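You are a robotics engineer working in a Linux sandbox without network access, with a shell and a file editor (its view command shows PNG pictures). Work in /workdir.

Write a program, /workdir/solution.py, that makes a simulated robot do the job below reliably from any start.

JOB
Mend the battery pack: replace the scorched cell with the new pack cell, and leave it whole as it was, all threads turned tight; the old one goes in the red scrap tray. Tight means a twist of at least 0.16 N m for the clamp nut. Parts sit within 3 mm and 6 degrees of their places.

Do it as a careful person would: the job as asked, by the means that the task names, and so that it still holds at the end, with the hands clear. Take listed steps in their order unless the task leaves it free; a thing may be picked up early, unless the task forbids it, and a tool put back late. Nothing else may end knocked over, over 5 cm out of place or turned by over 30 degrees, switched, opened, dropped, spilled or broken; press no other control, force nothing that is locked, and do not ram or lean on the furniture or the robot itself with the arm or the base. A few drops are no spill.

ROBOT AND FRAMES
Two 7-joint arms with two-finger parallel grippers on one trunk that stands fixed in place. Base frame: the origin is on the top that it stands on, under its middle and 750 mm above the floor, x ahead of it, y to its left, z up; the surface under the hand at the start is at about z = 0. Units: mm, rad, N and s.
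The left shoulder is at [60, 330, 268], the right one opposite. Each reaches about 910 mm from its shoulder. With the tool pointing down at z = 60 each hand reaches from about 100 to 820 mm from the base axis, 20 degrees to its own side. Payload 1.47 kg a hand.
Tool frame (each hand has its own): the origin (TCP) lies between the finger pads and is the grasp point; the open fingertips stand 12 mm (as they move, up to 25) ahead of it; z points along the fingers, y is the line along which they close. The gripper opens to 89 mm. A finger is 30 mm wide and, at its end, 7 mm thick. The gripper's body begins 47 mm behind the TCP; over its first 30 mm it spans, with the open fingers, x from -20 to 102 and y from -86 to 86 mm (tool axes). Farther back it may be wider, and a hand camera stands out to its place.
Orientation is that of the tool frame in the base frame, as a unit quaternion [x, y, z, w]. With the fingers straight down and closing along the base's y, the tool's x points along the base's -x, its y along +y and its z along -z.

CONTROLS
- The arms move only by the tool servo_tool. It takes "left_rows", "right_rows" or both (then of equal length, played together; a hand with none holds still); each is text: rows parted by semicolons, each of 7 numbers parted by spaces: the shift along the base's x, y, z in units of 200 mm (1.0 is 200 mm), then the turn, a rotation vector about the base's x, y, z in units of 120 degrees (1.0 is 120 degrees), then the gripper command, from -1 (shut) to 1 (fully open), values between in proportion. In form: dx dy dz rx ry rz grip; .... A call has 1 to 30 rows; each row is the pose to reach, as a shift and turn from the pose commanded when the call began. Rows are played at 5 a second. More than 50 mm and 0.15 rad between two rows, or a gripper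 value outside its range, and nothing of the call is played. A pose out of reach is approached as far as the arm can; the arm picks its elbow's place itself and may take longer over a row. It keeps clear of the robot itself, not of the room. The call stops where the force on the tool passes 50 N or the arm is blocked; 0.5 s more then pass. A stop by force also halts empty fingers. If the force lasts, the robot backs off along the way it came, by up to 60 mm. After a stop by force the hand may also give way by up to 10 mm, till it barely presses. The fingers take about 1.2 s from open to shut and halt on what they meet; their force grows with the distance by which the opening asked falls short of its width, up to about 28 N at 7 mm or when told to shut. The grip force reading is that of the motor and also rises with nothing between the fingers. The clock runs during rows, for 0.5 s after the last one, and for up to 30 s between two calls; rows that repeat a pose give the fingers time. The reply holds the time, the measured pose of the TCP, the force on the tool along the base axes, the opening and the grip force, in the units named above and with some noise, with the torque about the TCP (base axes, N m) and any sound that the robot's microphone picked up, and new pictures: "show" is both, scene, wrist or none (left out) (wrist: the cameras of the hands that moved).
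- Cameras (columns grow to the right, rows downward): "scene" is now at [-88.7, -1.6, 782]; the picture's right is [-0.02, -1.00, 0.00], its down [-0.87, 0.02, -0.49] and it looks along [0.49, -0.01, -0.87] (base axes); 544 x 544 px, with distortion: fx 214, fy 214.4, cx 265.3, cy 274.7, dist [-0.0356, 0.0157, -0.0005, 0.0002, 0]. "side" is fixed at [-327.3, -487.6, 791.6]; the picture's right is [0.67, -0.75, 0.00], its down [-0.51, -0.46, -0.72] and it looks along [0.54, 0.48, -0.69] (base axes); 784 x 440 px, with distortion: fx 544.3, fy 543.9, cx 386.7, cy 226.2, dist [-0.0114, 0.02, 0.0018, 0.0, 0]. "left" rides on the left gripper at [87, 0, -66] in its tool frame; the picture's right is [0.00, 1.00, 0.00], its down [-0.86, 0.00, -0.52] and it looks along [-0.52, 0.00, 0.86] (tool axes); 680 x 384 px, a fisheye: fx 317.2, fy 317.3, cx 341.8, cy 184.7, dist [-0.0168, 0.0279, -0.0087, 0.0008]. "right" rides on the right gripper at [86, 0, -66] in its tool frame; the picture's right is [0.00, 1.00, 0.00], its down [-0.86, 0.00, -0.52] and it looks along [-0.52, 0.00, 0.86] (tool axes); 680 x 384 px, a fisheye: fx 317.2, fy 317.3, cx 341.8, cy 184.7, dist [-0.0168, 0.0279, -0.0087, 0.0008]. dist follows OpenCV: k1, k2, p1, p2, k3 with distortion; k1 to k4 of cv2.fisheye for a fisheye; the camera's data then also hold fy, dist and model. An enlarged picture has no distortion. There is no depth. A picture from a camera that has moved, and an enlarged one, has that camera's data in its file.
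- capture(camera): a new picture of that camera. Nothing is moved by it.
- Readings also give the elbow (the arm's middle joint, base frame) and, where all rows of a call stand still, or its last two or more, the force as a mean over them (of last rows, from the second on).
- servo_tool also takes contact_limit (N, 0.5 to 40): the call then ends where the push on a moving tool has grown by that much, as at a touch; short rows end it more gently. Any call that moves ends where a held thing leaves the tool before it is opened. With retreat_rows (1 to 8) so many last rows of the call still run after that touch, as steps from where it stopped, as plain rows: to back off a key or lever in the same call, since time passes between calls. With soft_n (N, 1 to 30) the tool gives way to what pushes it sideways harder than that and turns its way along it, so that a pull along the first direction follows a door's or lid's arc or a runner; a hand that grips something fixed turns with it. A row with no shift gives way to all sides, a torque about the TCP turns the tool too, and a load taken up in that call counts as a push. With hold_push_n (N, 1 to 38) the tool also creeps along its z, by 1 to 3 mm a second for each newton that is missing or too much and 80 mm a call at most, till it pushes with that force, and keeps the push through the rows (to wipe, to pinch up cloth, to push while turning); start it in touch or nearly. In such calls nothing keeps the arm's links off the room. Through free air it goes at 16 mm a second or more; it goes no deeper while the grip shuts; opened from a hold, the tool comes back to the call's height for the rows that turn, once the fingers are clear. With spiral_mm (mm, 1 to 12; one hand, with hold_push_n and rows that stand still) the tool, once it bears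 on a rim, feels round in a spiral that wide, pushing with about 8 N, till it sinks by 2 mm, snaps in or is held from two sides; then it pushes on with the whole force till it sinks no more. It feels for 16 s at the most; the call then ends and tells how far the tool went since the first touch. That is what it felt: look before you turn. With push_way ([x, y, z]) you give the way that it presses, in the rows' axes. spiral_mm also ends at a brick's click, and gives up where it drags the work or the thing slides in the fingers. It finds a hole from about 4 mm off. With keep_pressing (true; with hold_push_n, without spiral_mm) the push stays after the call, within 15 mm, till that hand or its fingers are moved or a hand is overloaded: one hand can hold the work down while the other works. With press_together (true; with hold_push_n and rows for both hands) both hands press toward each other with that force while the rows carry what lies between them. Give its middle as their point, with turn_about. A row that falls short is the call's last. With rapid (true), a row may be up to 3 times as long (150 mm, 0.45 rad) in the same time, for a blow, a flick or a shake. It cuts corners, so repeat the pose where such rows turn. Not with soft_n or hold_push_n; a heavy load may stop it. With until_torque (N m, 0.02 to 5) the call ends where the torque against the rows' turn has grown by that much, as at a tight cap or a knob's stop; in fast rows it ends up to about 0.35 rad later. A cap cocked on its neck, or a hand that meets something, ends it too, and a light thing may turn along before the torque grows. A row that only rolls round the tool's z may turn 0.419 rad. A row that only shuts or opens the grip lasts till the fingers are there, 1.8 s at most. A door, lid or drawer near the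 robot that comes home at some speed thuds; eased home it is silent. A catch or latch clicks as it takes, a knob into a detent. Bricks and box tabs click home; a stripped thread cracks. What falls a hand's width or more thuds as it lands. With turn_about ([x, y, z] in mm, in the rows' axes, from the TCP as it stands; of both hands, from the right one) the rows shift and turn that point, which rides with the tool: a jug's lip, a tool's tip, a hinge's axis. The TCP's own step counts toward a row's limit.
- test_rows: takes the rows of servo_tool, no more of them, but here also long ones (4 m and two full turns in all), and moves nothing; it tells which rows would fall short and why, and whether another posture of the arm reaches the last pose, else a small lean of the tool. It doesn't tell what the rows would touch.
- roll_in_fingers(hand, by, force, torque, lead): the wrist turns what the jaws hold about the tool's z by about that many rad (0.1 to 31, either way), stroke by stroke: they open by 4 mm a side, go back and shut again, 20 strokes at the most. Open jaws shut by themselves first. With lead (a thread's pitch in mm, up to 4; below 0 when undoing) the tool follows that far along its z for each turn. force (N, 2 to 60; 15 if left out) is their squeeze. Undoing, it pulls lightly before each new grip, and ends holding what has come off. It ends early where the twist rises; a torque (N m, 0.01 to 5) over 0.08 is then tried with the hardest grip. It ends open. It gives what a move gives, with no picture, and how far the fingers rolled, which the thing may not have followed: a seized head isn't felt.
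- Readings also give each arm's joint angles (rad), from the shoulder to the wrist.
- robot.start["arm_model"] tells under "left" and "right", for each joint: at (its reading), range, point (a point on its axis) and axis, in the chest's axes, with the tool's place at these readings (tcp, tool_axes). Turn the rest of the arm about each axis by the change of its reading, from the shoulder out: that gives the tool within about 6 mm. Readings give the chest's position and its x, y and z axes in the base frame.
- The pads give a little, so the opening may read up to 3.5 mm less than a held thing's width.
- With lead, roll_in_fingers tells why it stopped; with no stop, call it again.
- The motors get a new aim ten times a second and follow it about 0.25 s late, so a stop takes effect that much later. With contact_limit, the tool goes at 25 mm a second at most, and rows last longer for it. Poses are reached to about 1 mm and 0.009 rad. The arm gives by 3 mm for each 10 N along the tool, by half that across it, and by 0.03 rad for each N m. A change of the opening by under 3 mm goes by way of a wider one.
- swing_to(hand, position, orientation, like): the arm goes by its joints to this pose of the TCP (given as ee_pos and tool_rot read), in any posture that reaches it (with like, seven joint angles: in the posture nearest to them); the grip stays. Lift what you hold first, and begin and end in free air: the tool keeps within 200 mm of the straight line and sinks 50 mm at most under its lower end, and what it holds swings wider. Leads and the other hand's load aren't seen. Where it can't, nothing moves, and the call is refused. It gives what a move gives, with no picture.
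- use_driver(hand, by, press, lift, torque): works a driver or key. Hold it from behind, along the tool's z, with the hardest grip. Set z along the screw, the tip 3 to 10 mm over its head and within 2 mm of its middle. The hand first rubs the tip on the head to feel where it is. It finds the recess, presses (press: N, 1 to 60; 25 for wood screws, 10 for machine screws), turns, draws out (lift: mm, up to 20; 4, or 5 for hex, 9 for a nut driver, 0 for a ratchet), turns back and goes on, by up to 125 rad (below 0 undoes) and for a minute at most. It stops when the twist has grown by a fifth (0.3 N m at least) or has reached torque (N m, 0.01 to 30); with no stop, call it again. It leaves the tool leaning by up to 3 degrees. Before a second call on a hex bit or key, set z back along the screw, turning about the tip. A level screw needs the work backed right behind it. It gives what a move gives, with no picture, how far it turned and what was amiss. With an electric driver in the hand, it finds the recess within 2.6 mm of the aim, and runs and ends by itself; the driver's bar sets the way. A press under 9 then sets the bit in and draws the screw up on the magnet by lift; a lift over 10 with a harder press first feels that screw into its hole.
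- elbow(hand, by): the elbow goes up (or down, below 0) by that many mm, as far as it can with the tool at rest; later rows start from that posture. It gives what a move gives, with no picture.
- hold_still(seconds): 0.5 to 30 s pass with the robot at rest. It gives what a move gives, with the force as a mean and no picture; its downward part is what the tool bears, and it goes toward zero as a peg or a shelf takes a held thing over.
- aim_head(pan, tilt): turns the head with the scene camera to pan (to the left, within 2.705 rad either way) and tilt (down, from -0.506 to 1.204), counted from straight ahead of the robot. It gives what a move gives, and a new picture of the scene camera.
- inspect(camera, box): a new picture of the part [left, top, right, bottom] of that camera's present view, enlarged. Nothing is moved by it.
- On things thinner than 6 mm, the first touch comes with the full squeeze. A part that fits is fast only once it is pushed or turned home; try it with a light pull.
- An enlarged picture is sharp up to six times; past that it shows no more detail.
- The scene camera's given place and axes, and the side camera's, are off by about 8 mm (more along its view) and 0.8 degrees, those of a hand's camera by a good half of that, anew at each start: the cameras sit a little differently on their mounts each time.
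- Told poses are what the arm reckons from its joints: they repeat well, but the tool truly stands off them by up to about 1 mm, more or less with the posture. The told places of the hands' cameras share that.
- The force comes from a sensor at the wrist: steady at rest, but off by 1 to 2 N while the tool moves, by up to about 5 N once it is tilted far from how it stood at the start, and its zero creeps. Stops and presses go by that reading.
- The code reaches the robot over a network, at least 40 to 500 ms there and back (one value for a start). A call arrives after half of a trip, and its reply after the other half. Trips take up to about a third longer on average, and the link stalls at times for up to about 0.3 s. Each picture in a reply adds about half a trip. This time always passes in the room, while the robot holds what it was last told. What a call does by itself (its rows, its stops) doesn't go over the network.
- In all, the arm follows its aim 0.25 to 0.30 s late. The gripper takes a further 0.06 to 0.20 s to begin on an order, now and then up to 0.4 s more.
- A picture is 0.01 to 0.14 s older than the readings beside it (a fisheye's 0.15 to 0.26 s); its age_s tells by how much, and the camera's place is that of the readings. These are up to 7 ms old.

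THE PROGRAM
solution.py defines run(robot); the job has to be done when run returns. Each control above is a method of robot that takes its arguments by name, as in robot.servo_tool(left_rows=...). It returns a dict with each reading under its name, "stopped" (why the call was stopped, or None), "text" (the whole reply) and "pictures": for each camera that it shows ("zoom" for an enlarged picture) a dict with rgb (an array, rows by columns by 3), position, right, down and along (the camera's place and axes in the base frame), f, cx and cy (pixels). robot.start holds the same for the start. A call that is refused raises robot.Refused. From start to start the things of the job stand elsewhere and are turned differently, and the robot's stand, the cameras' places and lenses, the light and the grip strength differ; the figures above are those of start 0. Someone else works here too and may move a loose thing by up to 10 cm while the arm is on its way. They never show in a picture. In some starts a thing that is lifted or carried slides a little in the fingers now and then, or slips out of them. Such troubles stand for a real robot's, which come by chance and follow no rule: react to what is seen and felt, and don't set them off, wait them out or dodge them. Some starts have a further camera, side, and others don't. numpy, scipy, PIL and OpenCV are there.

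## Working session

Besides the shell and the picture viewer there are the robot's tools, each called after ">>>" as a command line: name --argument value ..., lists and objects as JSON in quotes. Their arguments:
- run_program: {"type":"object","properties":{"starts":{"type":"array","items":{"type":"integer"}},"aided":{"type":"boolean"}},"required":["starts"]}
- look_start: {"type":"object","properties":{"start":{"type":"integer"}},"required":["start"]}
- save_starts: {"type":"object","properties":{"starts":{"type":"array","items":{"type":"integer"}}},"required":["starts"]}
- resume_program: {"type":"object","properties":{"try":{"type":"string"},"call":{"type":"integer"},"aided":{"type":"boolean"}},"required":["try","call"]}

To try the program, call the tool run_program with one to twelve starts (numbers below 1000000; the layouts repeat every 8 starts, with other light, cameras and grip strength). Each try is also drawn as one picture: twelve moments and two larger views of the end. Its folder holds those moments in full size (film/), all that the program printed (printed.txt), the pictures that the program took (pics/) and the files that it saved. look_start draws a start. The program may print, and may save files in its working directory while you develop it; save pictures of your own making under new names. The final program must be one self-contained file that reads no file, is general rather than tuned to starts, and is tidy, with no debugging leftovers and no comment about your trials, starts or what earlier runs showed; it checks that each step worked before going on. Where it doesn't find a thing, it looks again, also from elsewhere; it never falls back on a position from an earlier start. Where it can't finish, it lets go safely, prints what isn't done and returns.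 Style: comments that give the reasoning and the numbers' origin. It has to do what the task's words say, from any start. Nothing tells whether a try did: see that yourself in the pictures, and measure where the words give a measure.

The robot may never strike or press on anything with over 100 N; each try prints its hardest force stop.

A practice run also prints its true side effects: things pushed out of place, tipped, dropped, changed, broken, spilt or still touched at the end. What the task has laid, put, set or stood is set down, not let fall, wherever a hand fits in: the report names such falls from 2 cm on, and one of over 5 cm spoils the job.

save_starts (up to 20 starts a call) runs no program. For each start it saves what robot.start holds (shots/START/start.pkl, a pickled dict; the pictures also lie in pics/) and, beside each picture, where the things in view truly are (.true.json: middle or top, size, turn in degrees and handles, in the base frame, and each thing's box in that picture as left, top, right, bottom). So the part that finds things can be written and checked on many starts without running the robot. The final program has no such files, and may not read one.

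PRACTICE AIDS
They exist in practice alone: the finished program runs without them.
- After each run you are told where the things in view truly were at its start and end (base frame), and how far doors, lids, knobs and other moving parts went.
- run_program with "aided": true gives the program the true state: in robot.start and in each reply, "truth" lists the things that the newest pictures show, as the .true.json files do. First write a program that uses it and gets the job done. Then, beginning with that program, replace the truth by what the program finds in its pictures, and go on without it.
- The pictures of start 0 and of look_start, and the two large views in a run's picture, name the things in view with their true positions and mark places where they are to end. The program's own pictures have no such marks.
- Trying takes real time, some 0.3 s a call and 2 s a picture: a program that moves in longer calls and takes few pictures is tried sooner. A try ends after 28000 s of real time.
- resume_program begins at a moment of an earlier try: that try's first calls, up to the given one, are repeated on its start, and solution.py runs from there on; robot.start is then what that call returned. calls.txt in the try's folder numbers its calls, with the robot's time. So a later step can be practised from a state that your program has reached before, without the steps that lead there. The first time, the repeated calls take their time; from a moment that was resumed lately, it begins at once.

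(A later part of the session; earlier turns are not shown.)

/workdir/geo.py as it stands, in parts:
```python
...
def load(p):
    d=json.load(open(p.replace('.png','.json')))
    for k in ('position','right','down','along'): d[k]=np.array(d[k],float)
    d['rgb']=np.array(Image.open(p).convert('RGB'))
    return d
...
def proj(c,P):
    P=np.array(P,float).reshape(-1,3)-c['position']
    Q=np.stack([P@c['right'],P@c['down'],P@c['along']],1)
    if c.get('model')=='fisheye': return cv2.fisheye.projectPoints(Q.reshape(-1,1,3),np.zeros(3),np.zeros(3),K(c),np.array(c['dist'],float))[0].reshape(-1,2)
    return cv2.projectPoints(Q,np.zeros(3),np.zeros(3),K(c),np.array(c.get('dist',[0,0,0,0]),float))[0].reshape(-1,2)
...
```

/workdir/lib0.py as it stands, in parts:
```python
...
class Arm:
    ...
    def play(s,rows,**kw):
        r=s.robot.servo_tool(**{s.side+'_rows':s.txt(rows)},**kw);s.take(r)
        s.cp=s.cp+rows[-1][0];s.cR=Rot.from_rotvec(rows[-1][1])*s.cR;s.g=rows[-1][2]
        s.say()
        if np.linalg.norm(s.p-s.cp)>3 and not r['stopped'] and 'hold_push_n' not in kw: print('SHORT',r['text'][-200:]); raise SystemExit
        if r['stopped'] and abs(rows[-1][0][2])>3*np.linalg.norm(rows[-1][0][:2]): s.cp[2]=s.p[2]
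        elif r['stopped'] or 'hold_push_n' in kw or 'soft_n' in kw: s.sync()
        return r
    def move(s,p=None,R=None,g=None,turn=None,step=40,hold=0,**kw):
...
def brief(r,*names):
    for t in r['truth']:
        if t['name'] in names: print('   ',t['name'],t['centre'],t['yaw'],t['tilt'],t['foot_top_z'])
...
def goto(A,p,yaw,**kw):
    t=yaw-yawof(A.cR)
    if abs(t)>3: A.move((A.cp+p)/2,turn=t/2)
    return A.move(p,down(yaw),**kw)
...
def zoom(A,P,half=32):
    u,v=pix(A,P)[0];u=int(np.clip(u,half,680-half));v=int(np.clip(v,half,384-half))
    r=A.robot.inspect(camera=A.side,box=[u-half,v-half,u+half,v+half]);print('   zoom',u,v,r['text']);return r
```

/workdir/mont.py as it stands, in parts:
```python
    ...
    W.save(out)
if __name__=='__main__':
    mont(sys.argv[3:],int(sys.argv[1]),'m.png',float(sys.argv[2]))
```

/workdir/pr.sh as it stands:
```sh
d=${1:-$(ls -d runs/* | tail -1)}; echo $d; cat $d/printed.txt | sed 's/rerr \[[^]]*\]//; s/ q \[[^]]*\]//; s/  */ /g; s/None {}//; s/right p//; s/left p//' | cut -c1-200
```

```bash
cd /workdir && bash pr.sh | head -70; grep -n " q " runs/009_start3/printed.txt | sed -n 45,75p | cut -c1-260
```

```text
runs/012_start3
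3 66 t 426.1  [108.3 -9.5 142.7] err [ 0.1 -0.1 0.7] f [0.2 0.11 0.08] tq [ 0. 0.08 -0.02] w 26.0 gf 28.1 
4 68 t 427.6  [108.4 -9.4 141.6] err [0.2 0. 0.6] f [ 0.42 0.08 -0.06] tq [-0.01 0.05 0. ] w 26.0 gf 28.1 
5 69 t 429.1  [108.5 -9.2 140.1] err [0.3 0.2 0.1] f [ 0.14 0.26 -0.22] tq [-0.05 0.01 -0.01] w 26.0 gf 27.8 
6 70 t 430.6  [108.5 -9.1 139.1] err [0.3 0.3 0.1] f [ 0.39 -0.22 -0.51] tq [0.05 0.07 0. ] w 26.0 gf 27.6 
7 72 t 432.1  [108.5 -9.3 137.8] err [ 0.3 0.1 -0.2] f [ 0.26 -0.14 -0.26] tq [0.03 0.04 0. ] w 26.0 gf 27.7 
8 77 t 436.3  [108.3 -9.4 107.6] err [0.1 0. 3.6] f [ 0.1 -0.1 0.9] tq [ 0.09 0.01 -0.01] w 26.0 gf 27.9 stopped in row 17 (left hand): the force on the tool changed by as much as was a {'stopped in r
 battery pack base [108.0, -10.0, 59.0] -89.0 0 [0.0, 118.0]
 pressure pad [108.0, -10.0, 85.0] -89.0 0 [81.0, 89.0]
9 79 t 438.0  [108.3 -9.4 107.5] err [ 0.1 0. -0.1] f [ 0.34 -0.35 0.19] tq [0.05 0.04 0. ] w 32.0 gf 0.1 
10 79 t 439.1  [108.1 -9.1 170.1] err [-0.1 0.3 0.1] f [0.1 0. 0.1] tq [0. 0.02 0. ] w 32.0 gf 0.1 
11 81 t 441.6  [ 170.4 -176.9 169.5] err [-1.1 0.8 -0.5] f [ 0.1 -0.2 -0.2] tq [0.02 0.03 0. ] w 42.8 gf 0.1 
12 82 t 442.9  [ 170.3 -177.6 54.8] err [-1.2 0.1 -0.2] f [-0.1 0. 0.5] tq [-0.02 0. -0.01] w 42.8 gf 0.1 
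13 83 t 444.6  [ 170.4 -177.1 35.7] err [-1.1 0.6 -0.8] f [0.4 0.2 0.2] tq [-0.04 0.06 0. ] w 42.8 gf 0.0 
14 84 t 446.1  [ 170.4 -177.1 36. ] err [-1.1 0.6 -0.5] f [0.41 0.15 0.38] tq [-0.06 0.06 0.01] w 34.0 gf 27.8 
15 86 t 448.5  [ 170.3 -176.6 154.8] err [-1.2 1.1 -0.2] f [ 0.1 -0.2 -0.2] tq [ 0.02 0.02 -0.01] w 34.0 gf 27.5 
16 87 t 450.2  [107. -8.4 154.3] err [-1.2 1. -0.7] f [ 0.3 0.2 -0.2] tq [-0.01 0.03 -0.02] w 34.0 gf 27.7 
17 89 t 451.5  [107.4 -8.5 146.6] err [-0.8 0.9 -0.4] f [ 0.03 0.01 -0.47] tq [0.01 0.02 0.01] w 34.0 gf 28.4 
18 90 t 453.1  [107.2 -8.7 143.7] err [-1. 0.7 -0.3] f [ 0.1 -0.04 -0.24] tq [0.02 0.01 0. ] w 34.0 gf 28.1 
19 92 t 454.6  [107.3 -8.6 142.9] err [-0.9 0.8 -0.1] f [1.3 0.29 0.52] tq [ 0.04 0.01 -0.05] w 34.0 gf 28.4 
20 94 t 456.1  [107.6 -8.6 141.5] err [-0.6 0.8 -0.5] f [1.67 0.17 0.31] tq [ 0.04 0. -0.09] w 34.0 gf 28.1 
21 95 t 457.6  [107.8 -8.4 140.5] err [-0.4 1. -0.5] f [ 0.87 0.39 -0.24] tq [-0.04 -0.01 -0.04] w 34.0 gf 27.8 
22 97 t 459.1  [107.5 -8.2 139.6] err [-0.7 1.2 -0.4] f [2.37 0.4 0.54] tq [ 0.01 -0.08 -0.13] w 34.0 gf 27.8 
23 99 t 460.6  [107.5 -8.3 138.4] err [-0.7 1.1 -0.6] f [ 1.38 -0.1 0.11] tq [ 0.02 0.01 -0.07] w 34.0 gf 27.4 
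24 100 t 462.1  [107.8 -8.3 137.5] err [-0.4 1.1 -0.5] f [ 1.22 -0.08 0.01] tq [ 0. 0.04 -0.03] w 34.0 gf 27.7 
25 106 t 465.6  [107.7 -8.5 114.9] err [-0.5 0.9 2.9] f [0.7 1.2 0.7] tq [-0.08 0.04 -0.08] w 34.0 gf 27.9 stopped in row 13 (left hand): the force on the tool changed by as much as was a {'stopped in
 battery pack base [108.0, -10.0, 59.0] -89.0 0 [0.0, 118.0]
 protection board [108.0, -10.0, 95.0] -89.0 0 [89.0, 100.0]
26 108 t 466.9  [107.7 -8.6 114.9] err [-0.5 0.8 0. ] f [0.34 0.33 0.19] tq [-0.03 0.04 0.01] w 40.0 gf 0.1 
27 109 t 468.8  [107.7 -9. 170.1] err [-0.5 0.4 0.1] f [-0.1 -0.1 0.2] tq [ 0.02 -0.02 0. ] w 40.0 gf 0.0 
28 110 t 471.3  [ 170.3 -177.1 169.4] err [-1.2 0.6 -0.6] f [ 0.2 -0.1 0.1] tq [0.01 0.03 0. ] w 48.8 gf 0.2 
29 112 t 472.9  [ 170.4 -177.4 45. ] err [-1.1 0.3 0. ] f [-0.2 0. -0.1] tq [-0.02 -0.02 -0.01] w 48.8 gf 0.0 
30 113 t 474.6  [ 170.7 -176.9 26.6] err [-0.8 0.8 0.1] f [0.4 0.3 0.2] tq [-0.04 0.06 0. ] w 48.8 gf 0.1 
31 114 t 476.7  [ 170.4 -176.8 26.5] err [-1.1 0.9 0. ] f [0.33 0.13 0.59] tq [-0.08 0. 0. ] w 40.0 gf 27.6 
32 116 t 479.3  [ 170.2 -176.9 154.5] err [-1.3 0.8 -0.5] f [-0.1 -0.1 -0.5] tq [ 0. 0. -0.01] w 40.0 gf 27.3 
33 118 t 481.9  [107.3 -8.7 154.8] err [-0.9 0.7 -0.2] f [ 0.4 0.1 -0.4] tq [-0.02 0.05 0. ] w 40.0 gf 27.5 
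34 120 t 483.2  [107.5 -9.3 147.1] err [-0.7 0.1 0.1] f [ 0.06 -0.12 -0.36] tq [0.01 0.01 0. ] w 40.0 gf 26.8 
35 121 t 484.8  [107.9 -9. 143.6] err [-0.3 0.4 -0.4] f [ 0.48 0.11 -0.36] tq [-0.02 0.02 -0.01] w 40.0 gf 27.1 
36 123 t 486.2  [108. -9.1 142.4] err [-0.2 0.3 -0.6] f [ 0.8 -0.11 -0.24] tq [ 0. 0. -0.06] w 40.0 gf 27.1 
37 125 t 487.8  [108. -9.1 142.4] err [-0.2 0.3 0.4] f [ 0.87 0.03 -0.45] tq [-0.01 -0.01 -0.06] w 40.0 gf 26.9 
38 127 t 489.2  [107.9 -9.1 141.1] err [-0.3 0.3 0.1] f [ 0.47 0.23 -0.26] tq [-0.03 0.01 -0.02] w 40.0 gf 26.6 
39 129 t 490.7  [107.8 -9. 139.9] err [-0.4 0.4 -0.1] f [ 0.21 0.17 -0.48] tq [-0.02 0. -0.01] w 40.0 gf 27.5 
40 131 t 492.2  [108.1 -9.1 138.4] err [-0.1 0.3 -0.6] f [ 0.19 0.38 -0.37] tq [-0.08 0. 0. ] w 40.0 gf 27.0 
41 132 t 493.7  [108.1 -8.9 137.3] err [-0.1 0.5 -0.7] f [ 0.07 0.5 -0.45] tq [-0.07 0.03 0.01] w 40.0 gf 27.3 
42 136 t 496.3  [108. -9.3 123.4] err [-0.2 0.1 3.4] f [0.2 0.5 1. ] tq [ 0.04 0.04 -0.01] w 40.0 gf 26.9 stopped in row 9 (left hand): the force on the tool changed by as much as was as {'stopped in 
 battery pack base [108.0, -10.0, 59.0] -89.0 0 [0.0, 118.0]
 pack lid [108.0, -10.0, 102.0] -89.0 0 [97.0, 107.0]
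43 137 t 497.7  [108. -9.2 123.4] err [-0.2 0.2 0. ] f [0.27 0.31 0.32] tq [-0.03 0.03 0. ] w 46.0 gf 0.0 
44 138 t 498.8  [107.8 -9. 170.6] err [-0.4 0.4 0.6] f [0. 0.2 0.2] tq [-0.05 0.01 0. ] w 46.0 gf 0.0 
45 139 t 501.9  [ 129.2 -106.2 169.9] err [-0.8 -0.2 -0.1] f [-0.3 0.3 -0.1] tq [-0.06 -0.04 0.01] w 38.0 gf 0.0 
46 140 t 503.2  [ 18.7 -96.1 170.5] err [-1.3 -0.1 0.5] f [ 0.2 0.1 -0.3] tq [-0.02 0.06 0. ] w 38.0 gf 0.1 
47 142 t 505.4  [ 18.8 -95.6 49.4] err [-1.2 0.4 -0.6] f [0.4 0. 0.2] tq [0. 0.06 0. ] w 38.0 gf 0.0 
48 142 t 506.3  [ 19.2 -95.8 49.8] err [-0.8 0.2 22. ] f [0.1 0.1 0.2] tq [-0.03 0.02 0. ] w 38.0 gf 0.1 
SHORT 9, 444.0]
left joints allow a turn about the tool's z of: [2.618, 0.0]
chest position: [0.1, 0.0, 267.9]
chest axes: [[1.0, 0.0, 0.0], [0.0, 1.0, 0.0], [0.0, 0.0, 1.0]]
head pan, tilt: [-0.002, 1.201]
53:59 157  t 123.9 left p [106.7  53.9 141. ] err [-0.18 -0.09  0.25] rerr [ 0.07 -0.09  0.05] f [ 0.   0.1 -0.1] tq [-0.02  0.01  0.  ] w 25.2 gf 27.7 q [ 0.36 -0.99  1.    2.75  0.84  1.23  1.94]  
54:60 161  t 126.2 left p [107.3  54.1 171.2] err [0.42 0.11 0.45] rerr [ 0.07 -0.09 -0.11] f [-0.5 -0.1  0.1] tq [ 0.02 -0.07 -0.01] w 25.2 gf 27.9 q [ 0.37 -1.02  0.92  2.7   0.77  1.32  1.95]  
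59:62 164  t 129.1 left p [ 130.5 -105.4  171.2] err [ 0.5 -0.4  1.2] rerr [-0.23  0.11 -0.11] f [-0.4  0.1  0.2] tq [-0.03 -0.07 -0.01] w 25.2 gf 27.8 q [-0.11 -0.29  1.45  2.23  0.36  0.97  1.13]  
60:63 165  t 130.3 left p [ 20.2 -94.7 170.5] err [0.2 0.3 0.5] rerr [ 0.11 -0.    0.  ] f [-0.1  0.1 -0.4] tq [-0.02 -0.01  0.01] w 25.2 gf 27.4 q [ 0.2  -0.43  1.38  2.27  0.5   1.02  1.28]  
61:64 167  t 132.3 left p [ 19.5 -96.7  40.5] err [-0.5 -1.7  0.5] rerr [ 0.34 -0.34 -0.57] f [-0.5 -3.3  1.7] tq [ 0.27 -0.22 -0.28] w 25.2 gf 27.8 q [ 0.68  0.38  0.96  2.37 -0.56  0.63  2.06]  
62:65 172  t 134.7 left p [ 19.3 -96.1  27.2] err [-0.7 -1.1  7.2] rerr [ 0.57 -0.11 -0.8 ] f [-1.5 -2.3  1.1] tq [ 0.16 -0.03 -0.15] w 25.2 gf 28.0 q [ 0.72  0.42  0.91  2.36 -0.6   0.61  2.09] stopped in row 9 (left hand): the force on the tool changed by as
63:66 174  t 136.0 left p [ 19.7 -95.8  27.2] err [-0.3 -0.8  0. ] rerr [ 0.57 -0.23 -0.92] f [-0.97 -3.74 -0.06] tq [ 0.37 -0.08 -0.34] w 40.0 gf 0.2 q [ 0.72  0.42  0.9   2.37 -0.6   0.61  2.09]  
64:67 176  t 137.5 left p [ 19.7 -94.5 169.7] err [-0.3  0.5 -0.3] rerr [-0.11 -0.23 -0.34] f [-0.4 -0.6  0.1] tq [ 0.08 -0.04  0.  ] w 40.0 gf 0.0 q [ 0.42 -0.21  1.21  2.29  0.24  0.94  1.48]  
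65:68 177  t 138.9 left p [ 130.4 -105.3  169.9] err [ 0.4 -0.3 -0.1] rerr [ 0.11 -0.   -0.34] f [ 0.1 -0.2  0.1] tq [0.01 0.01 0.  ] w 40.0 gf 0.1 q [ 0.28 -0.05  1.12  2.24  0.06  0.93  1.36]  
66:69 179  t 142.2 left p [119.5 -89.1 167.2] err [-0.06  0.4  -0.3 ] rerr [-0.19 -0.31 -0.23] f [-0.1 -0.1 -0.3] tq [ 0.02 -0.01  0.01] w 40.0 gf 0.2 q [ 0.48 -0.13  0.93  2.31  0.13  0.91 -0.42]  
67:70 181  t 145.5 left p [109.3 -74.  165.2] err [ 0.18 -0.01  0.2 ] rerr [-0.23  0.04 -0.17] f [ 0.  -0.5  0. ] tq [0.07 0.   0.01] w 36.0 gf 0.1 q [ 0.71 -0.17  0.72  2.37  0.15  0.9  -2.16]  
68:71 181  t 147.0 left p [108.9 -74.1 133.5] err [-0.22 -0.11 -0.5 ] rerr [-0.09  0.13 -0.15] f [-0.1 -0.2 -0.3] tq [ 0.03 -0.01  0.  ] w 36.0 gf 0.0 q [ 0.7  -0.1   0.74  2.41  0.09  0.8  -2.12]  
69:72 190  t 150.7 left p [110.  -73.  135.2] err [0.88 0.99 0.45] rerr [0.19 0.13 0.05] f [1.5 3.8 2. ] tq [ 0.03 -0.04 -0.01] w 25.6 gf 27.5 q [ 0.09 -0.31  1.33  2.4   0.39  0.87  2.37]  
70:73 194  t 154.6 left p [109.5 -73.9 134.6] err [ 0.38  0.09 -0.15] rerr [-0.11  0.02 -0.39] f [ 0.2 -0.3  0.2] tq [0.03 0.03 0.  ] w 33.6 gf 0.1 q [ 0.71 -0.1   0.73  2.41  0.09  0.8  -2.12]  
71:74 203  t 158.3 left p [109.7 -73.7 135.4] err [ 0.58  0.29 -0.1 ] rerr [0.09 0.07 0.05] f [1.8 3.  0.6] tq [ 0.08 -0.11 -0.02] w 25.6 gf 28.0 q [ 0.11 -0.29  1.32  2.4   0.38  0.86  2.38]  
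72:75 207  t 162.4 left p [109.7 -74.  135.5] err [ 0.58 -0.01  0.  ] rerr [-0.21  0.15 -0.39] f [-0.5  0.1  0.1] tq [-0.02 -0.06  0.  ] w 34.4 gf 0.1 q [ 0.72 -0.1   0.72  2.41  0.1   0.81 -2.12]  
73:76 217  t 166.1 left p [109.6 -74.1 136.7] err [ 0.48 -0.11  0.45] rerr [-0.13  0.19  0.21] f [ 1.5 -1.  -0.2] tq [0.06 0.03 0.02] w 25.6 gf 28.1 q [ 0.13 -0.28  1.29  2.4   0.37  0.85  2.39]  
74:77 220  t 169.6 left p [109.2 -74.2 136.8] err [ 0.08 -0.21  0.55] rerr [-0.25 -0.07 -0.28] f [ 0.1  0.1 -0.5] tq [-0.02  0.01  0.  ] w 33.6 gf 0.0 q [ 0.73 -0.1   0.72  2.41  0.09  0.81 -2.12]  
75:78 228  t 173.5 left p [109.5 -73.8 137.4] err [0.38 0.19 0.4 ] rerr [-0.13  0.19  0.05] f [ 0.3  0.4 -0.1] tq [ 0.    0.01 -0.03] w 25.6 gf 27.8 q [ 0.14 -0.28  1.28  2.4   0.36  0.85  2.39]  
76:79 231  t 177.4 left p [109.2 -74.  137.5] err [ 0.08 -0.01  0.5 ] rerr [-0.23  0.04 -0.17] f [-0.3 -0.3  0. ] tq [ 0.04 -0.05  0.  ] w 33.6 gf 0.2 q [ 0.74 -0.11  0.71  2.41  0.1   0.81 -2.12]  
77:80 237  t 181.3 left p [109.6 -73.7 137.9] err [0.48 0.29 0.15] rerr [-0.13  0.19  0.05] f [-0.3 -0.5  0.2] tq [ 0.05 -0.02 -0.03] w 25.6 gf 27.7 q [ 0.15 -0.27  1.27  2.4   0.35  0.85  2.4 ]  
78:81 240  t 185.2 left p [109.6 -74.1 138.1] err [ 0.48 -0.11  0.35] rerr [-0.25 -0.07 -0.28] f [-0.3 -0.4 -0.4] tq [ 0.06 -0.04  0.  ] w 33.6 gf 0.1 q [ 0.74 -0.11  0.7   2.41  0.1   0.81 -2.12]  
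79:82 247  t 189.1 left p [109.2 -74.2 138.9] err [ 0.08 -0.21  0.4 ] rerr [-0.16  0.03 -0.11] f [ 0.  -0.3  0.1] tq [ 0.05 -0.01  0.01] w 25.6 gf 27.9 q [ 0.18 -0.26  1.25  2.4   0.33  0.85  2.41]  
80:83 249  t 192.8 left p [109.  -74.5 139. ] err [-0.12 -0.51  0.5 ] rerr [-0.25 -0.07 -0.39] f [ 0.1  0.2 -0.2] tq [-0.04  0.02  0.  ] w 33.6 gf 0.0 q [ 0.76 -0.11  0.69  2.41  0.09  0.81 -2.12]  
81:84 256  t 196.7 left p [109.5 -73.7 139.6] err [0.38 0.29 0.35] rerr [-0.07  0.09  0.05] f [0.  0.  0.4] tq [0.04 0.03 0.  ] w 25.6 gf 27.8 q [ 0.18 -0.26  1.25  2.4   0.33  0.86  2.42]  
82:85 259  t 200.4 left p [109.3 -74.1 139.8] err [ 0.18 -0.11  0.55] rerr [-0.23  0.04 -0.15] f [-0.3 -0.2  0.2] tq [ 0.03 -0.04  0.  ] w 33.6 gf 0.0 q [ 0.76 -0.11  0.68  2.41  0.1   0.82 -2.12]  
83:86 265  t 204.5 left p [109.4 -73.7 140.7] err [0.28 0.29 0.7 ] rerr [-0.09 -0.07  0.21] f [0.2 0.  0. ] tq [0.   0.03 0.  ] w 25.6 gf 28.2 q [ 0.19 -0.26  1.23  2.4   0.33  0.86  2.43]  
84:87 267  t 208.0 left p [109.4 -74.  140.9] err [ 0.28 -0.01  0.9 ] rerr [-0.11  0.02 -0.39] f [ 0.  -0.2 -0.4] tq [0.03 0.01 0.  ] w 33.6 gf 0.1 q [ 0.77 -0.11  0.67  2.41  0.09  0.82 -2.12]  
85:88 274  t 211.7 left p [109.5 -73.6 141.2] err [0.38 0.39 0.45] rerr [-0.25 -0.04 -0.11] f [0. 0. 0.] tq [0.01 0.   0.  ] w 25.6 gf 27.6 q [ 0.22 -0.25  1.21  2.4   0.31  0.85  2.43]  
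86:89 277  t 214.0 left p [109.4 -73.4 171.8] err [0.28 0.59 1.05] rerr [-0.16  0.03 -0.36] f [ 0.  -0.3 -0.5] tq [0.05 0.   0.  ] w 25.6 gf 27.8 q [ 0.28 -0.33  1.11  2.35  0.36  0.96  2.38]  
91:91 280  t 216.9 left p [ 130.2 -125.5  170.5] err [ 0.2 -0.5  0.5] rerr [ 0.11 -0.11 -0.23] f [ 0.  -0.1 -0.2] tq [0.01 0.   0.  ] w 25.6 gf 28.5 q [ 0.29  0.09  1.14  2.17 -0.1   0.94  1.49]  
```

View /workdir/runs/012_start3/film.png

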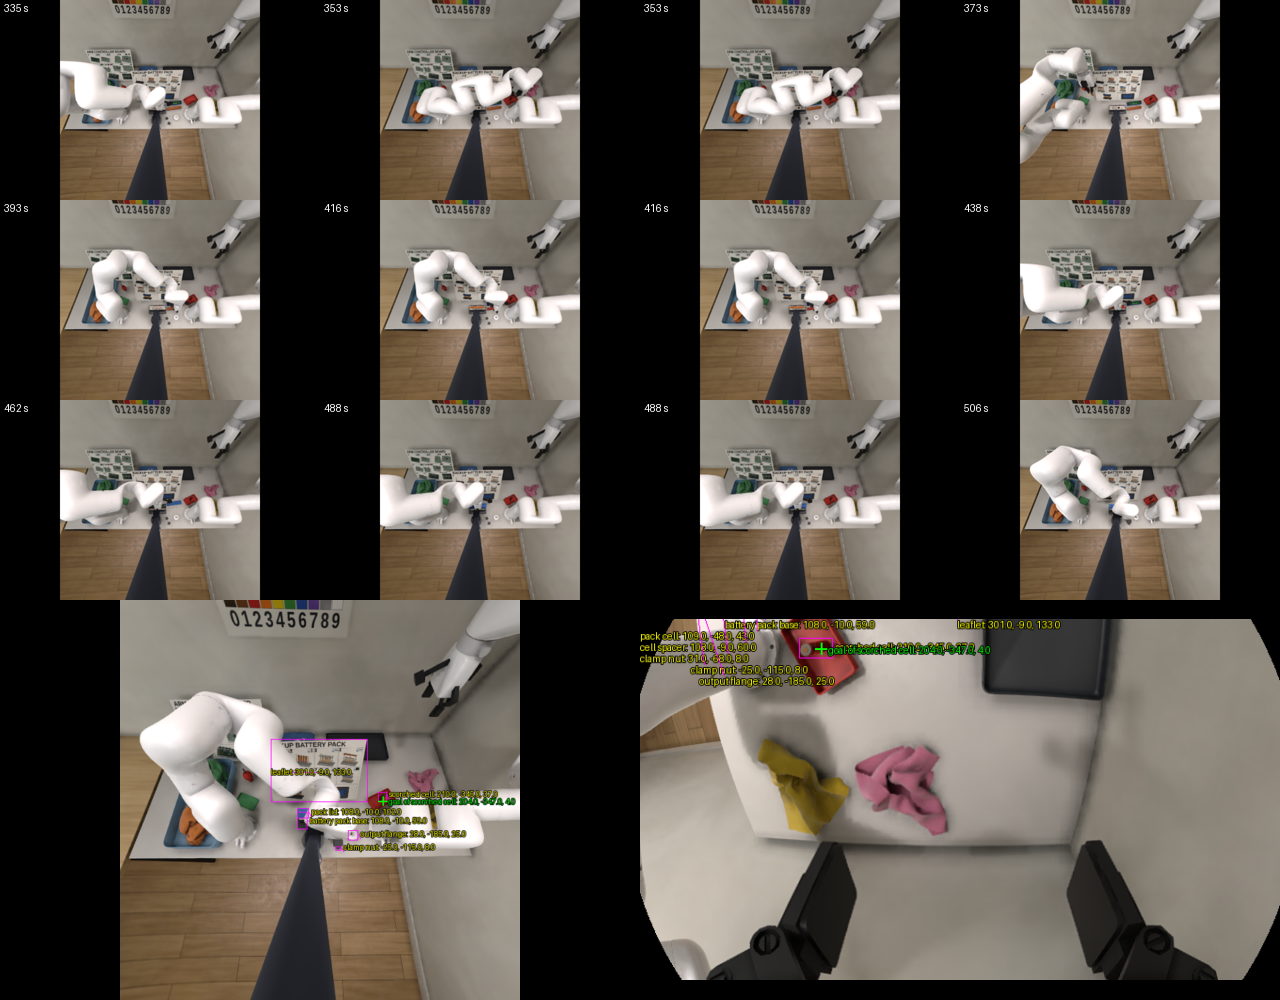

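```bash
cd /workdir && ls runs/012_start3/film runs/010_start3/film runs/009_start3/film; python3 -c "
from PIL import Image
import glob
fs=sorted(glob.glob('runs/012_start3/film/*'))
ims=[Image.open(f) for f in fs]
print([i.size for i in ims])
W=Image.new('RGB',(4*360,3*300))
for k,i in enumerate(ims[:12]):
    s=i.size[0]/544
    W.paste(i.crop((int(240*s),int(230*s),int(360*s),int(330*s))).resize((360,300),Image.LANCZOS),((k%4)*360,(k//4)*300))
W.save('m.png')"
```

```text
runs/009_start3/film:
00_0s.png
01_16s.png
02_30s.png
03_47s.png
04_64s.png
05_80s.png
06_102s.png
07_117s.png
08_142s.png
09_174s.png
10_197s.png
11_227s.png

runs/010_start3/film:
00_0s.png
01_20s.png
02_47s.png
03_64s.png
04_87s.png
05_109s.png
06_142s.png
07_174s.png
08_208s.png
09_245s.png
10_305s.png
11_342s.png

runs/012_start3/film:
00_335s.png
01_353s.png
02_353s.png
03_373s.png
04_393s.png
05_416s.png
06_416s.png
07_438s.png
08_462s.png
09_488s.png
10_488s.png
11_506s.png
[(640, 400), (640, 400), (640, 400), (640, 400), (640, 400), (640, 400), (640, 400), (640, 400), (640, 400), (640, 400), (640, 400), (640, 400)]
```

View /workdir/m.png

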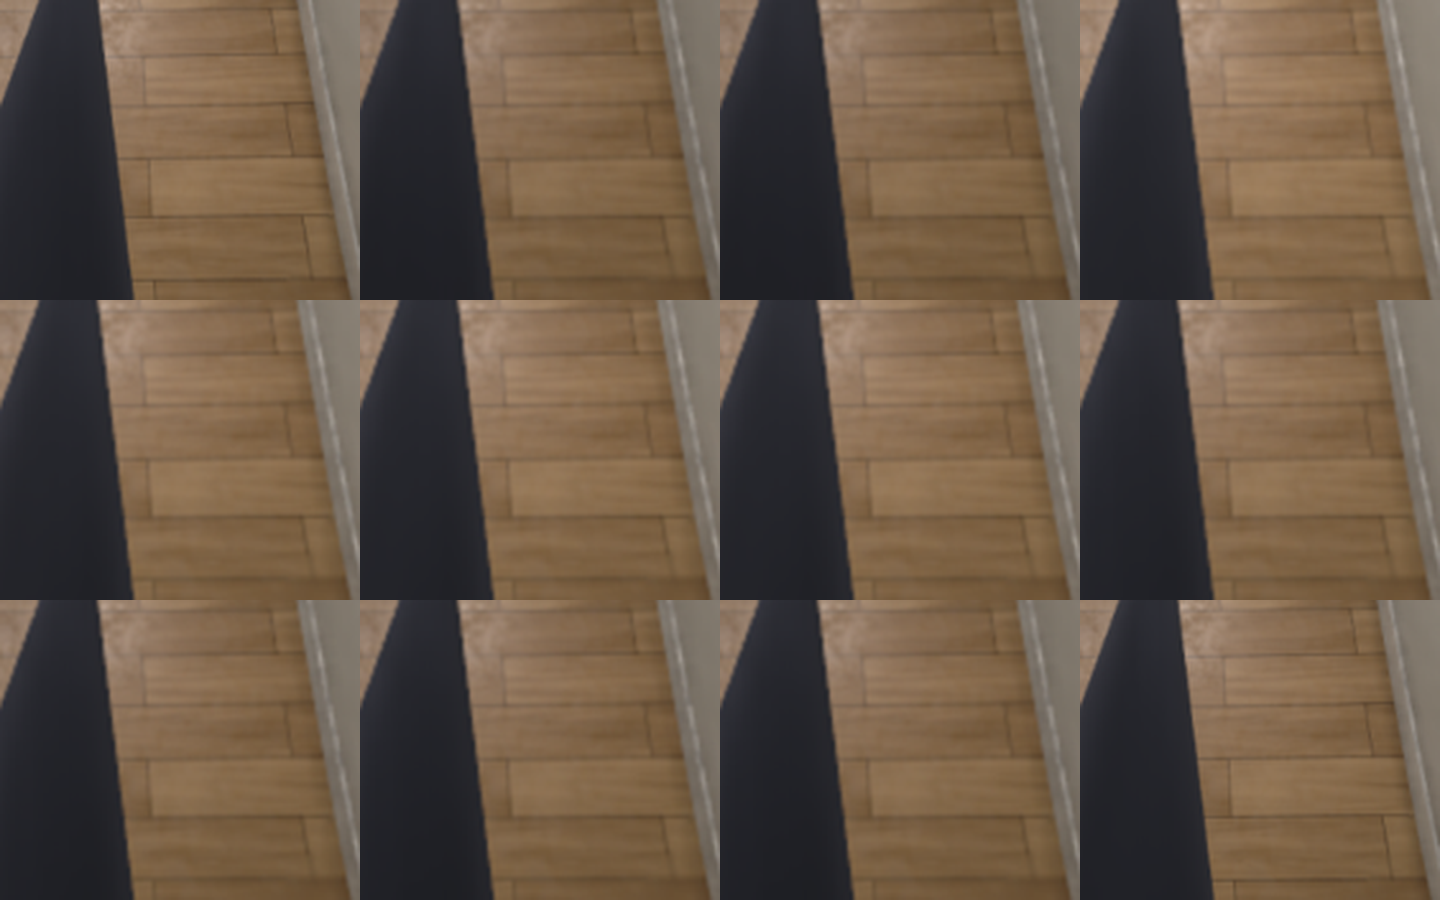

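```bash
cd /workdir && python3 -c "
from PIL import Image,ImageDraw
import glob
fs=sorted(glob.glob('runs/010_start3/film/*'))[6:]+sorted(glob.glob('runs/012_start3/film/*'))[3::2]+['runs/009_start3/film/11_227s.png']
ims=[Image.open(f) for f in fs]
W=Image.new('RGB',(4*320,3*280))
for k,i in enumerate(ims[:12]):
    c=i.crop((290,190,370,260)).resize((320,280),Image.LANCZOS);ImageDraw.Draw(c).text((5,5),fs[k][5:],fill='red')
    W.paste(c,((k%4)*320,(k//4)*280))
W.save('m.png')"; grep -n "clamp nut" runs/009_start3/printed.txt runs/010_start3/printed.txt | tail -20
```

```text
runs/009_start3/printed.txt:56:    clamp nut [107.0, 54.0, 151.0] 176.0 0 [144.0, 159.0]
runs/009_start3/printed.txt:57:    clamp nut [109.0, -74.0, 114.0] -89.0 0 [107.0, 122.0]
runs/009_start3/printed.txt:88:    clamp nut [20.0, -96.0, 8.0] 106.0 0 [0.0, 15.0]
runs/009_start3/printed.txt:89:    clamp nut [110.0, -74.0, 151.0] -177.0 0 [144.0, 159.0]
```

View /workdir/m.png

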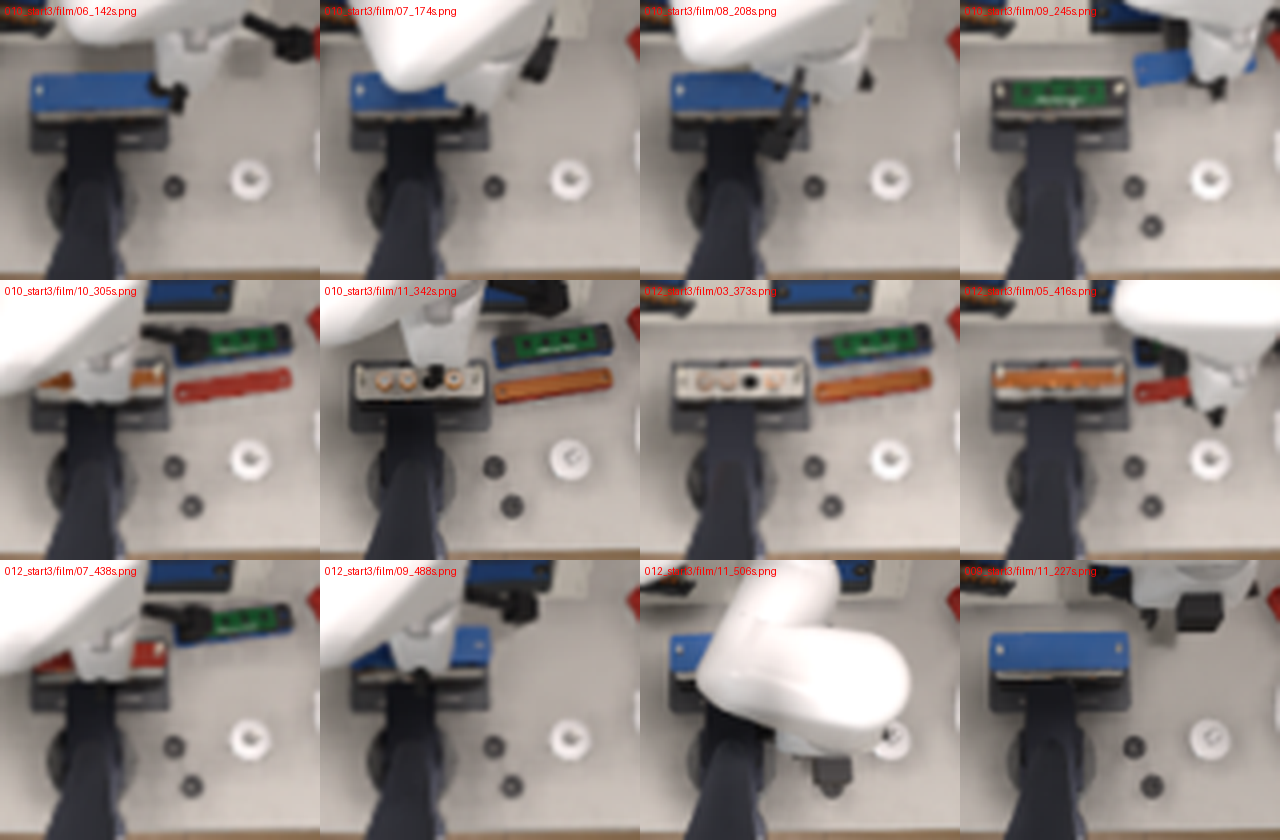

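```bash
cd /workdir && for r in runs/*; do echo $r $(ls $r/pics | grep png | grep -E "scene|side|right" | tr '\n' ' '); done; cat runs/009_start3/pics/007_zoom.json; cat kin.py; python3 - <<'EOF'
import pickle
s=pickle.load(open('/workdir/shots/3/start.pkl','rb'))
import pprint;pprint.pprint(s['arm_model'])
EOF
```

```text
runs/002_start0 000_right.png 000_scene.png 000_side.png
runs/003_start0 000_right.png 000_scene.png 000_side.png 004_right.png 004_scene.png 005_right.png 005_scene.png
runs/004_start3 000_right.png 000_scene.png 000_side.png 006_right.png 026_right.png 028_right.png 033_right.png 036_right.png
runs/005_start0 000_right.png 000_scene.png 000_side.png 020_right.png 023_right.png 026_right.png 029_right.png 034_right.png 040_right.png 045_right.png 051_right.png 054_right.png 055_right.png
runs/006_start0 064_right.png 092_right.png 100_right.png 102_right.png 105_right.png 108_right.png 116_right.png 118_right.png 120_right.png 124_right.png 132_right.png 134_right.png 136_right.png 139_right.png 147_right.png 149_right.png 151_right.png 155_right.png 163_right.png 167_right.png 169_right.png 174_right.png
runs/007_start1 000_right.png 000_scene.png 000_side.png 006_scene.png
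runs/008_start1 000_right.png 000_scene.png 000_side.png 006_scene.png 008_scene.png 073_scene.png
runs/009_start3 000_right.png 000_scene.png 000_side.png 006_scene.png
runs/010_start3
runs/011_start3
runs/012_start3
{"position": [-100.3, -0.1, 772.4], "right": [-0.0011, -1.0, 0.0], "down": [-0.9321, 0.001, -0.3621], "along": [0.3621, -0.0004, -0.9321], "f": 984.0, "cx": 567.7, "cy": 247.5, "age_s": 0.133}import pickle, numpy as np
from scipy.spatial.transform import Rotation as Rot
M=pickle.load(open('shots/0/start.pkl','rb'))['arm_model']
def fk(side,q):
    m=M[side];R=np.eye(3);t=np.array([0,0,267.9]);pts=[]
    for a,p,d in zip(m['axis'],m['point'],np.array(q)-m['at']):
        p=np.array(p);pts.append(R@p+t)
        r=Rot.from_rotvec(np.array(a)/np.linalg.norm(a)*d).as_matrix()
        t=t+R@(p-r@p);R=R@r
    return R@m['tcp']+t,R@np.array(m['tool_axes']).T,np.array(pts)
{'left': {'at': [1.33046,
                 -0.24452,
                 -0.78191,
                 2.06088,
                 -0.17994,
                 1.2603,
                 -2.52183],
          'axis': [[0.0, 0.0, -1.0],
                   [0.9713, 0.238, 0.0],
                   [0.0576, -0.2351, -0.9703],
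                   [0.5264, 0.8329, -0.1706],
                   [-0.7755, 0.5526, 0.3052],
                   [0.5803, 0.8144, -0.0001],
                   [-0.0002, 0.0003, 1.0]],
          'point': [[60.0, 330.0, 0.0],
                    [60.0, 330.0, 0.0],
                    [43.1, 398.9, 284.3],
                    [87.7, 372.6, 293.3],
                    [380.3, 181.1, 261.4],
                    [380.3, 181.1, 261.4],
                    [442.2, 137.0, 164.4]],
          'range': [[-3.05433, 3.05433],
                    [-2.02458, 2.05949],
                    [-3.05433, 3.05433],
                    [-0.05236, 3.15905],
                    [-3.05433, 3.05433],
                    [-1.65806, 3.10669],
                    [-3.05433, 3.05433]],
          'slides': [False, False, False, False, False, False, False],
          'tcp': [442.2, 136.9, 14.6],
          'tool_axes': [[-1.0, -0.0007, -0.0002],
                        [-0.0007, 1.0, -0.0003],
                        [0.0002, -0.0003, -1.0]]},
 'right': {'at': [1.39783,
                  -0.55048,
                  -0.85731,
                  2.21762,
                  -0.42272,
                  1.32645,
                  -2.41641],
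           'axis': [[0.0, 0.0, 1.0],
                    [-0.9851, 0.172, 0.0],
                    [-0.09, -0.5152, 0.8523],
                    [-0.5339, 0.7474, 0.3955],
                    [0.7252, 0.6452, -0.2405],
                    [-0.6653, 0.7466, -0.0031],
                    [0.0032, -0.0013, -1.0]],
           'point': [[60.0, -330.0, 0.0],
                     [60.0, -330.0, 0.0],
                     [33.6, -481.0, 249.8],
                     [77.8, -458.9, 267.7],
                     [359.8, -250.2, 254.1],
                     [359.8, -250.2, 254.1],
                     [416.9, -199.8, 157.2]],
           'range': [[-3.05433, 3.05433],
                     [-2.02458, 2.05949],
                     [-3.05433, 3.05433],
                     [-0.05236, 3.15905],
                     [-3.05433, 3.05433],
                     [-1.65806, 3.10669],
                     [-3.05433, 3.05433]],
           'slides': [False, False, False, False, False, False, False],
           'tcp': [417.4, -200.0, 7.4],
           'tool_axes': [[-1.0, -0.0027, -0.0032],
                         [-0.0027, 1.0, -0.0013],
                         [0.0032, -0.0013, -1.0]]}}
```

```bash
cd /workdir && cat > ortho.py <<'EOF'
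import sys,numpy as np,cv2
from geo import *
def ortho(c,z=0,x=(-120,660),y=(-720,560),s=1.0):
    X,Y=np.meshgrid(np.arange(x[1],x[0],-s),np.arange(y[1],y[0],-s),indexing='ij')
    uv=proj(c,np.stack([X.ravel(),Y.ravel(),np.full(X.size,z)],1)).astype(np.float32).reshape(*X.shape,2)
    im=cv2.remap(c['rgb'],uv[...,0],uv[...,1],cv2.INTER_CUBIC)
    for gx in range(-100,700,100):
        if x[0]<gx<x[1]: cv2.line(im,(0,int((x[1]-gx)/s)),(im.shape[1],int((x[1]-gx)/s)),(255,255,0),1);cv2.putText(im,str(gx),(2,int((x[1]-gx)/s)-2),0,.4,(255,0,255))
    for gy in range(-700,700,100):
        if y[0]<gy<y[1]: cv2.line(im,(int((y[1]-gy)/s),0),(int((y[1]-gy)/s),im.shape[0]),(255,255,0),1);cv2.putText(im,str(gy),(int((y[1]-gy)/s),12),0,.4,(255,0,255))
    return im
if __name__=='__main__':
    Image.fromarray(np.vstack([ortho(load(p)) for p in sys.argv[1:]])).save('m.png')
EOF
python3 ortho.py runs/009_start3/pics/006_scene.png runs/008_start1/pics/008_scene.png
```

```text
(no output)
```

View /workdir/m.png

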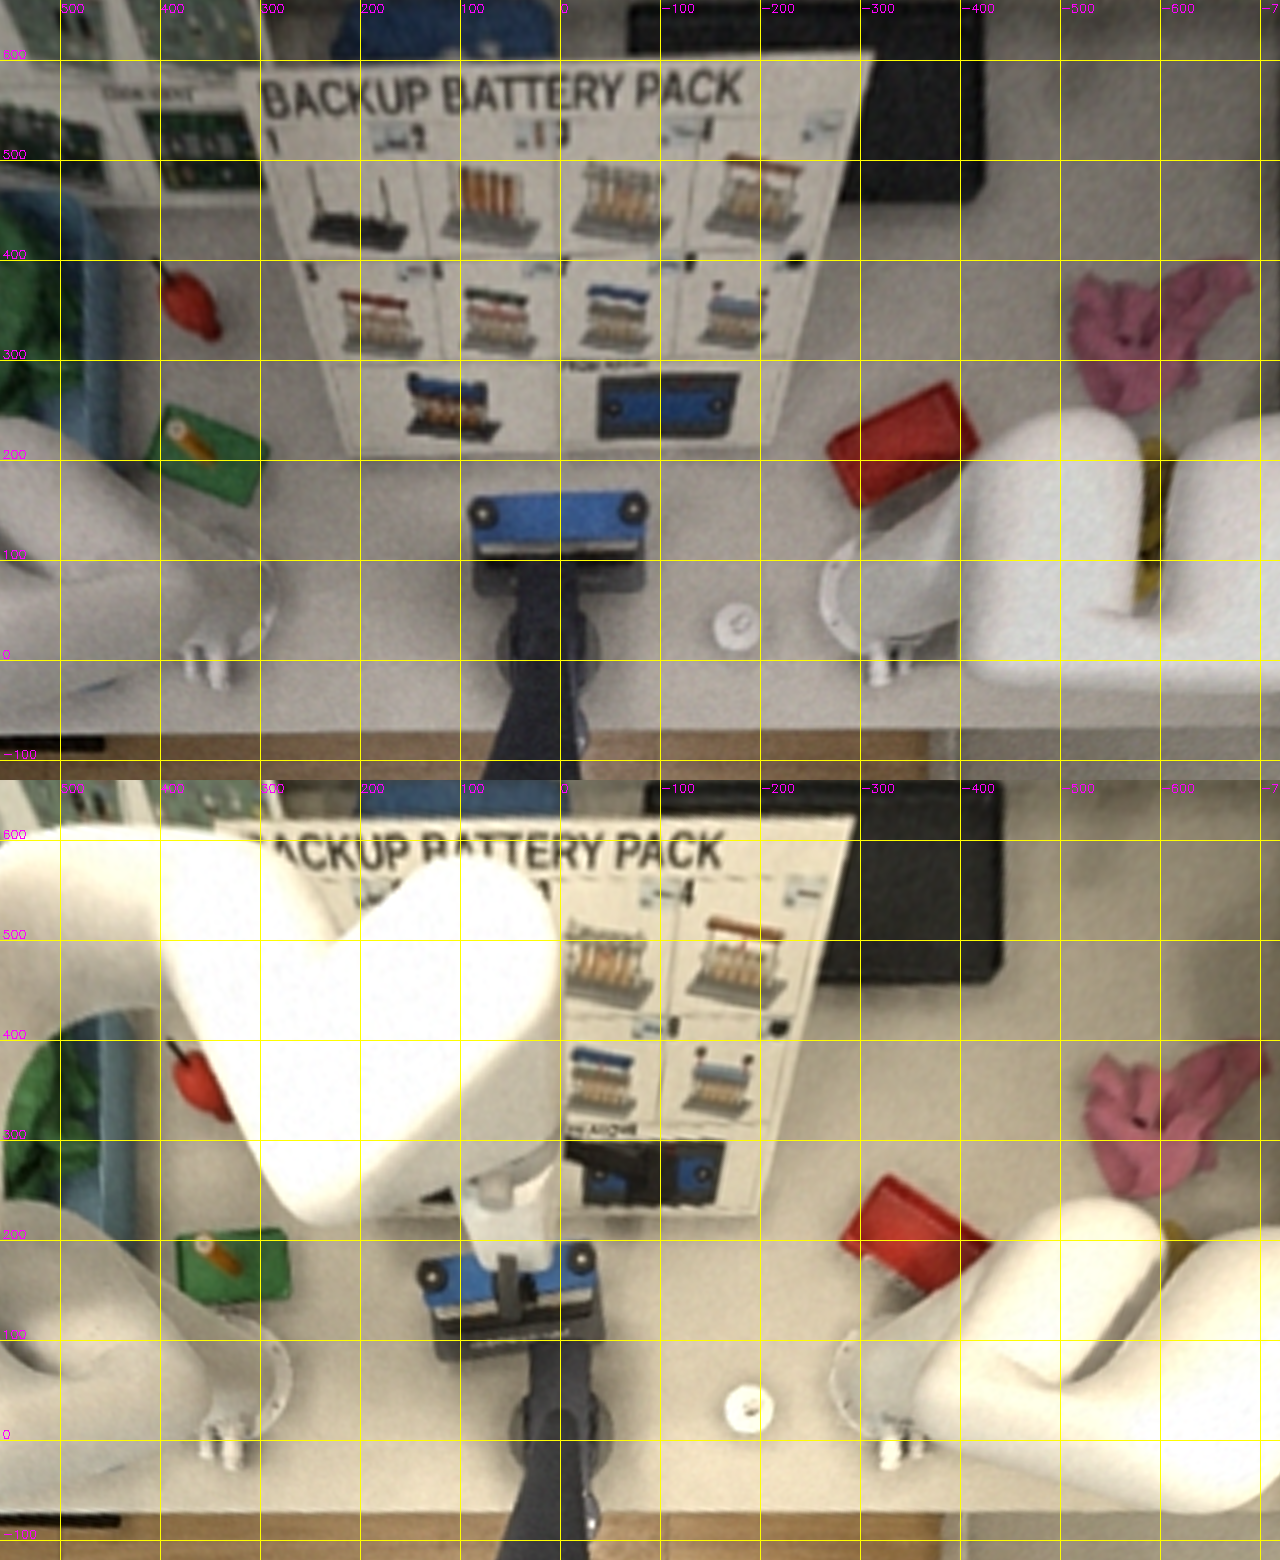

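```bash
cd /workdir && tail -7 runs/012_start3/calls.txt; cat > e.py <<'EOF'
def tr(r): print('    ',[(t['centre'],t['yaw'],t['tilt']) for t in r['truth'] if t['name'] in('clamp nut','battery pack base') and t['centre'][2]>50])
def run(robot):
    L=Arm(robot,'left');robot.start['pictures']=robot.capture(camera='left')['pictures']
    C=np.array([108.2,-9.4,0]);Y=rad(91);U=np.array([np.cos(Y),np.sin(Y),0])
    S=rad(270)
    for s,spot in ((1,np.array([-24.6,-115,0])),):
        N=C+s*64*U
        goto(L,np.array([130,spot[1]-10,170]),rad(180),g=38);L.move(spot+Z*170);r=L.move(spot+Z*60,hold=2,show='wrist');brief(r,'clamp nut');zoom(L,spot+Z*15,50);L.move(spot+Z*28.5,step=5);L.move(g=0);L.move(spot+Z*170);L.move([130,spot[1]-10,170])
        goto(L,N+Z*170,rad(250));L.move(N+Z*150);r=L.move(N+Z*135,step=1,contact_limit=3,show='wrist');tr(r)
        L.move(L.cp-Z*1,hold=3)
        for k in range(12):
            if k: L.play([(0*Z,0*Z,34)]+[(Z*0,Z*S*i/12,34) for i in range(1,13)]);L.move(g=0,hold=2)
            n=12 if k<6 else 28
            r=L.play([(-Z*0.75*i/n,-Z*S*i/n,0) for i in range(1,n+1)],until_torque=0.1,show='wrist');tr(r)
            if r['stopped']: print(r['stopped']);break
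        L.move(hold=3)
        for k in range(14):
            r=L.move(turn=-0.05,hold=3,show='wrist');tr(r)
            if abs(L.t[2])>0.3: break
        L.move(g=36);L.move(N+Z*170)
    print('\n'*3+' '*2000)
EOF
cat lib0.py e.py > solution.py
```

```text
252 496.3 s servo_tool
253 497.7 s servo_tool
254 498.8 s servo_tool
255 501.9 s servo_tool
256 503.2 s servo_tool
257 505.4 s servo_tool
258 506.3 s servo_tool
```

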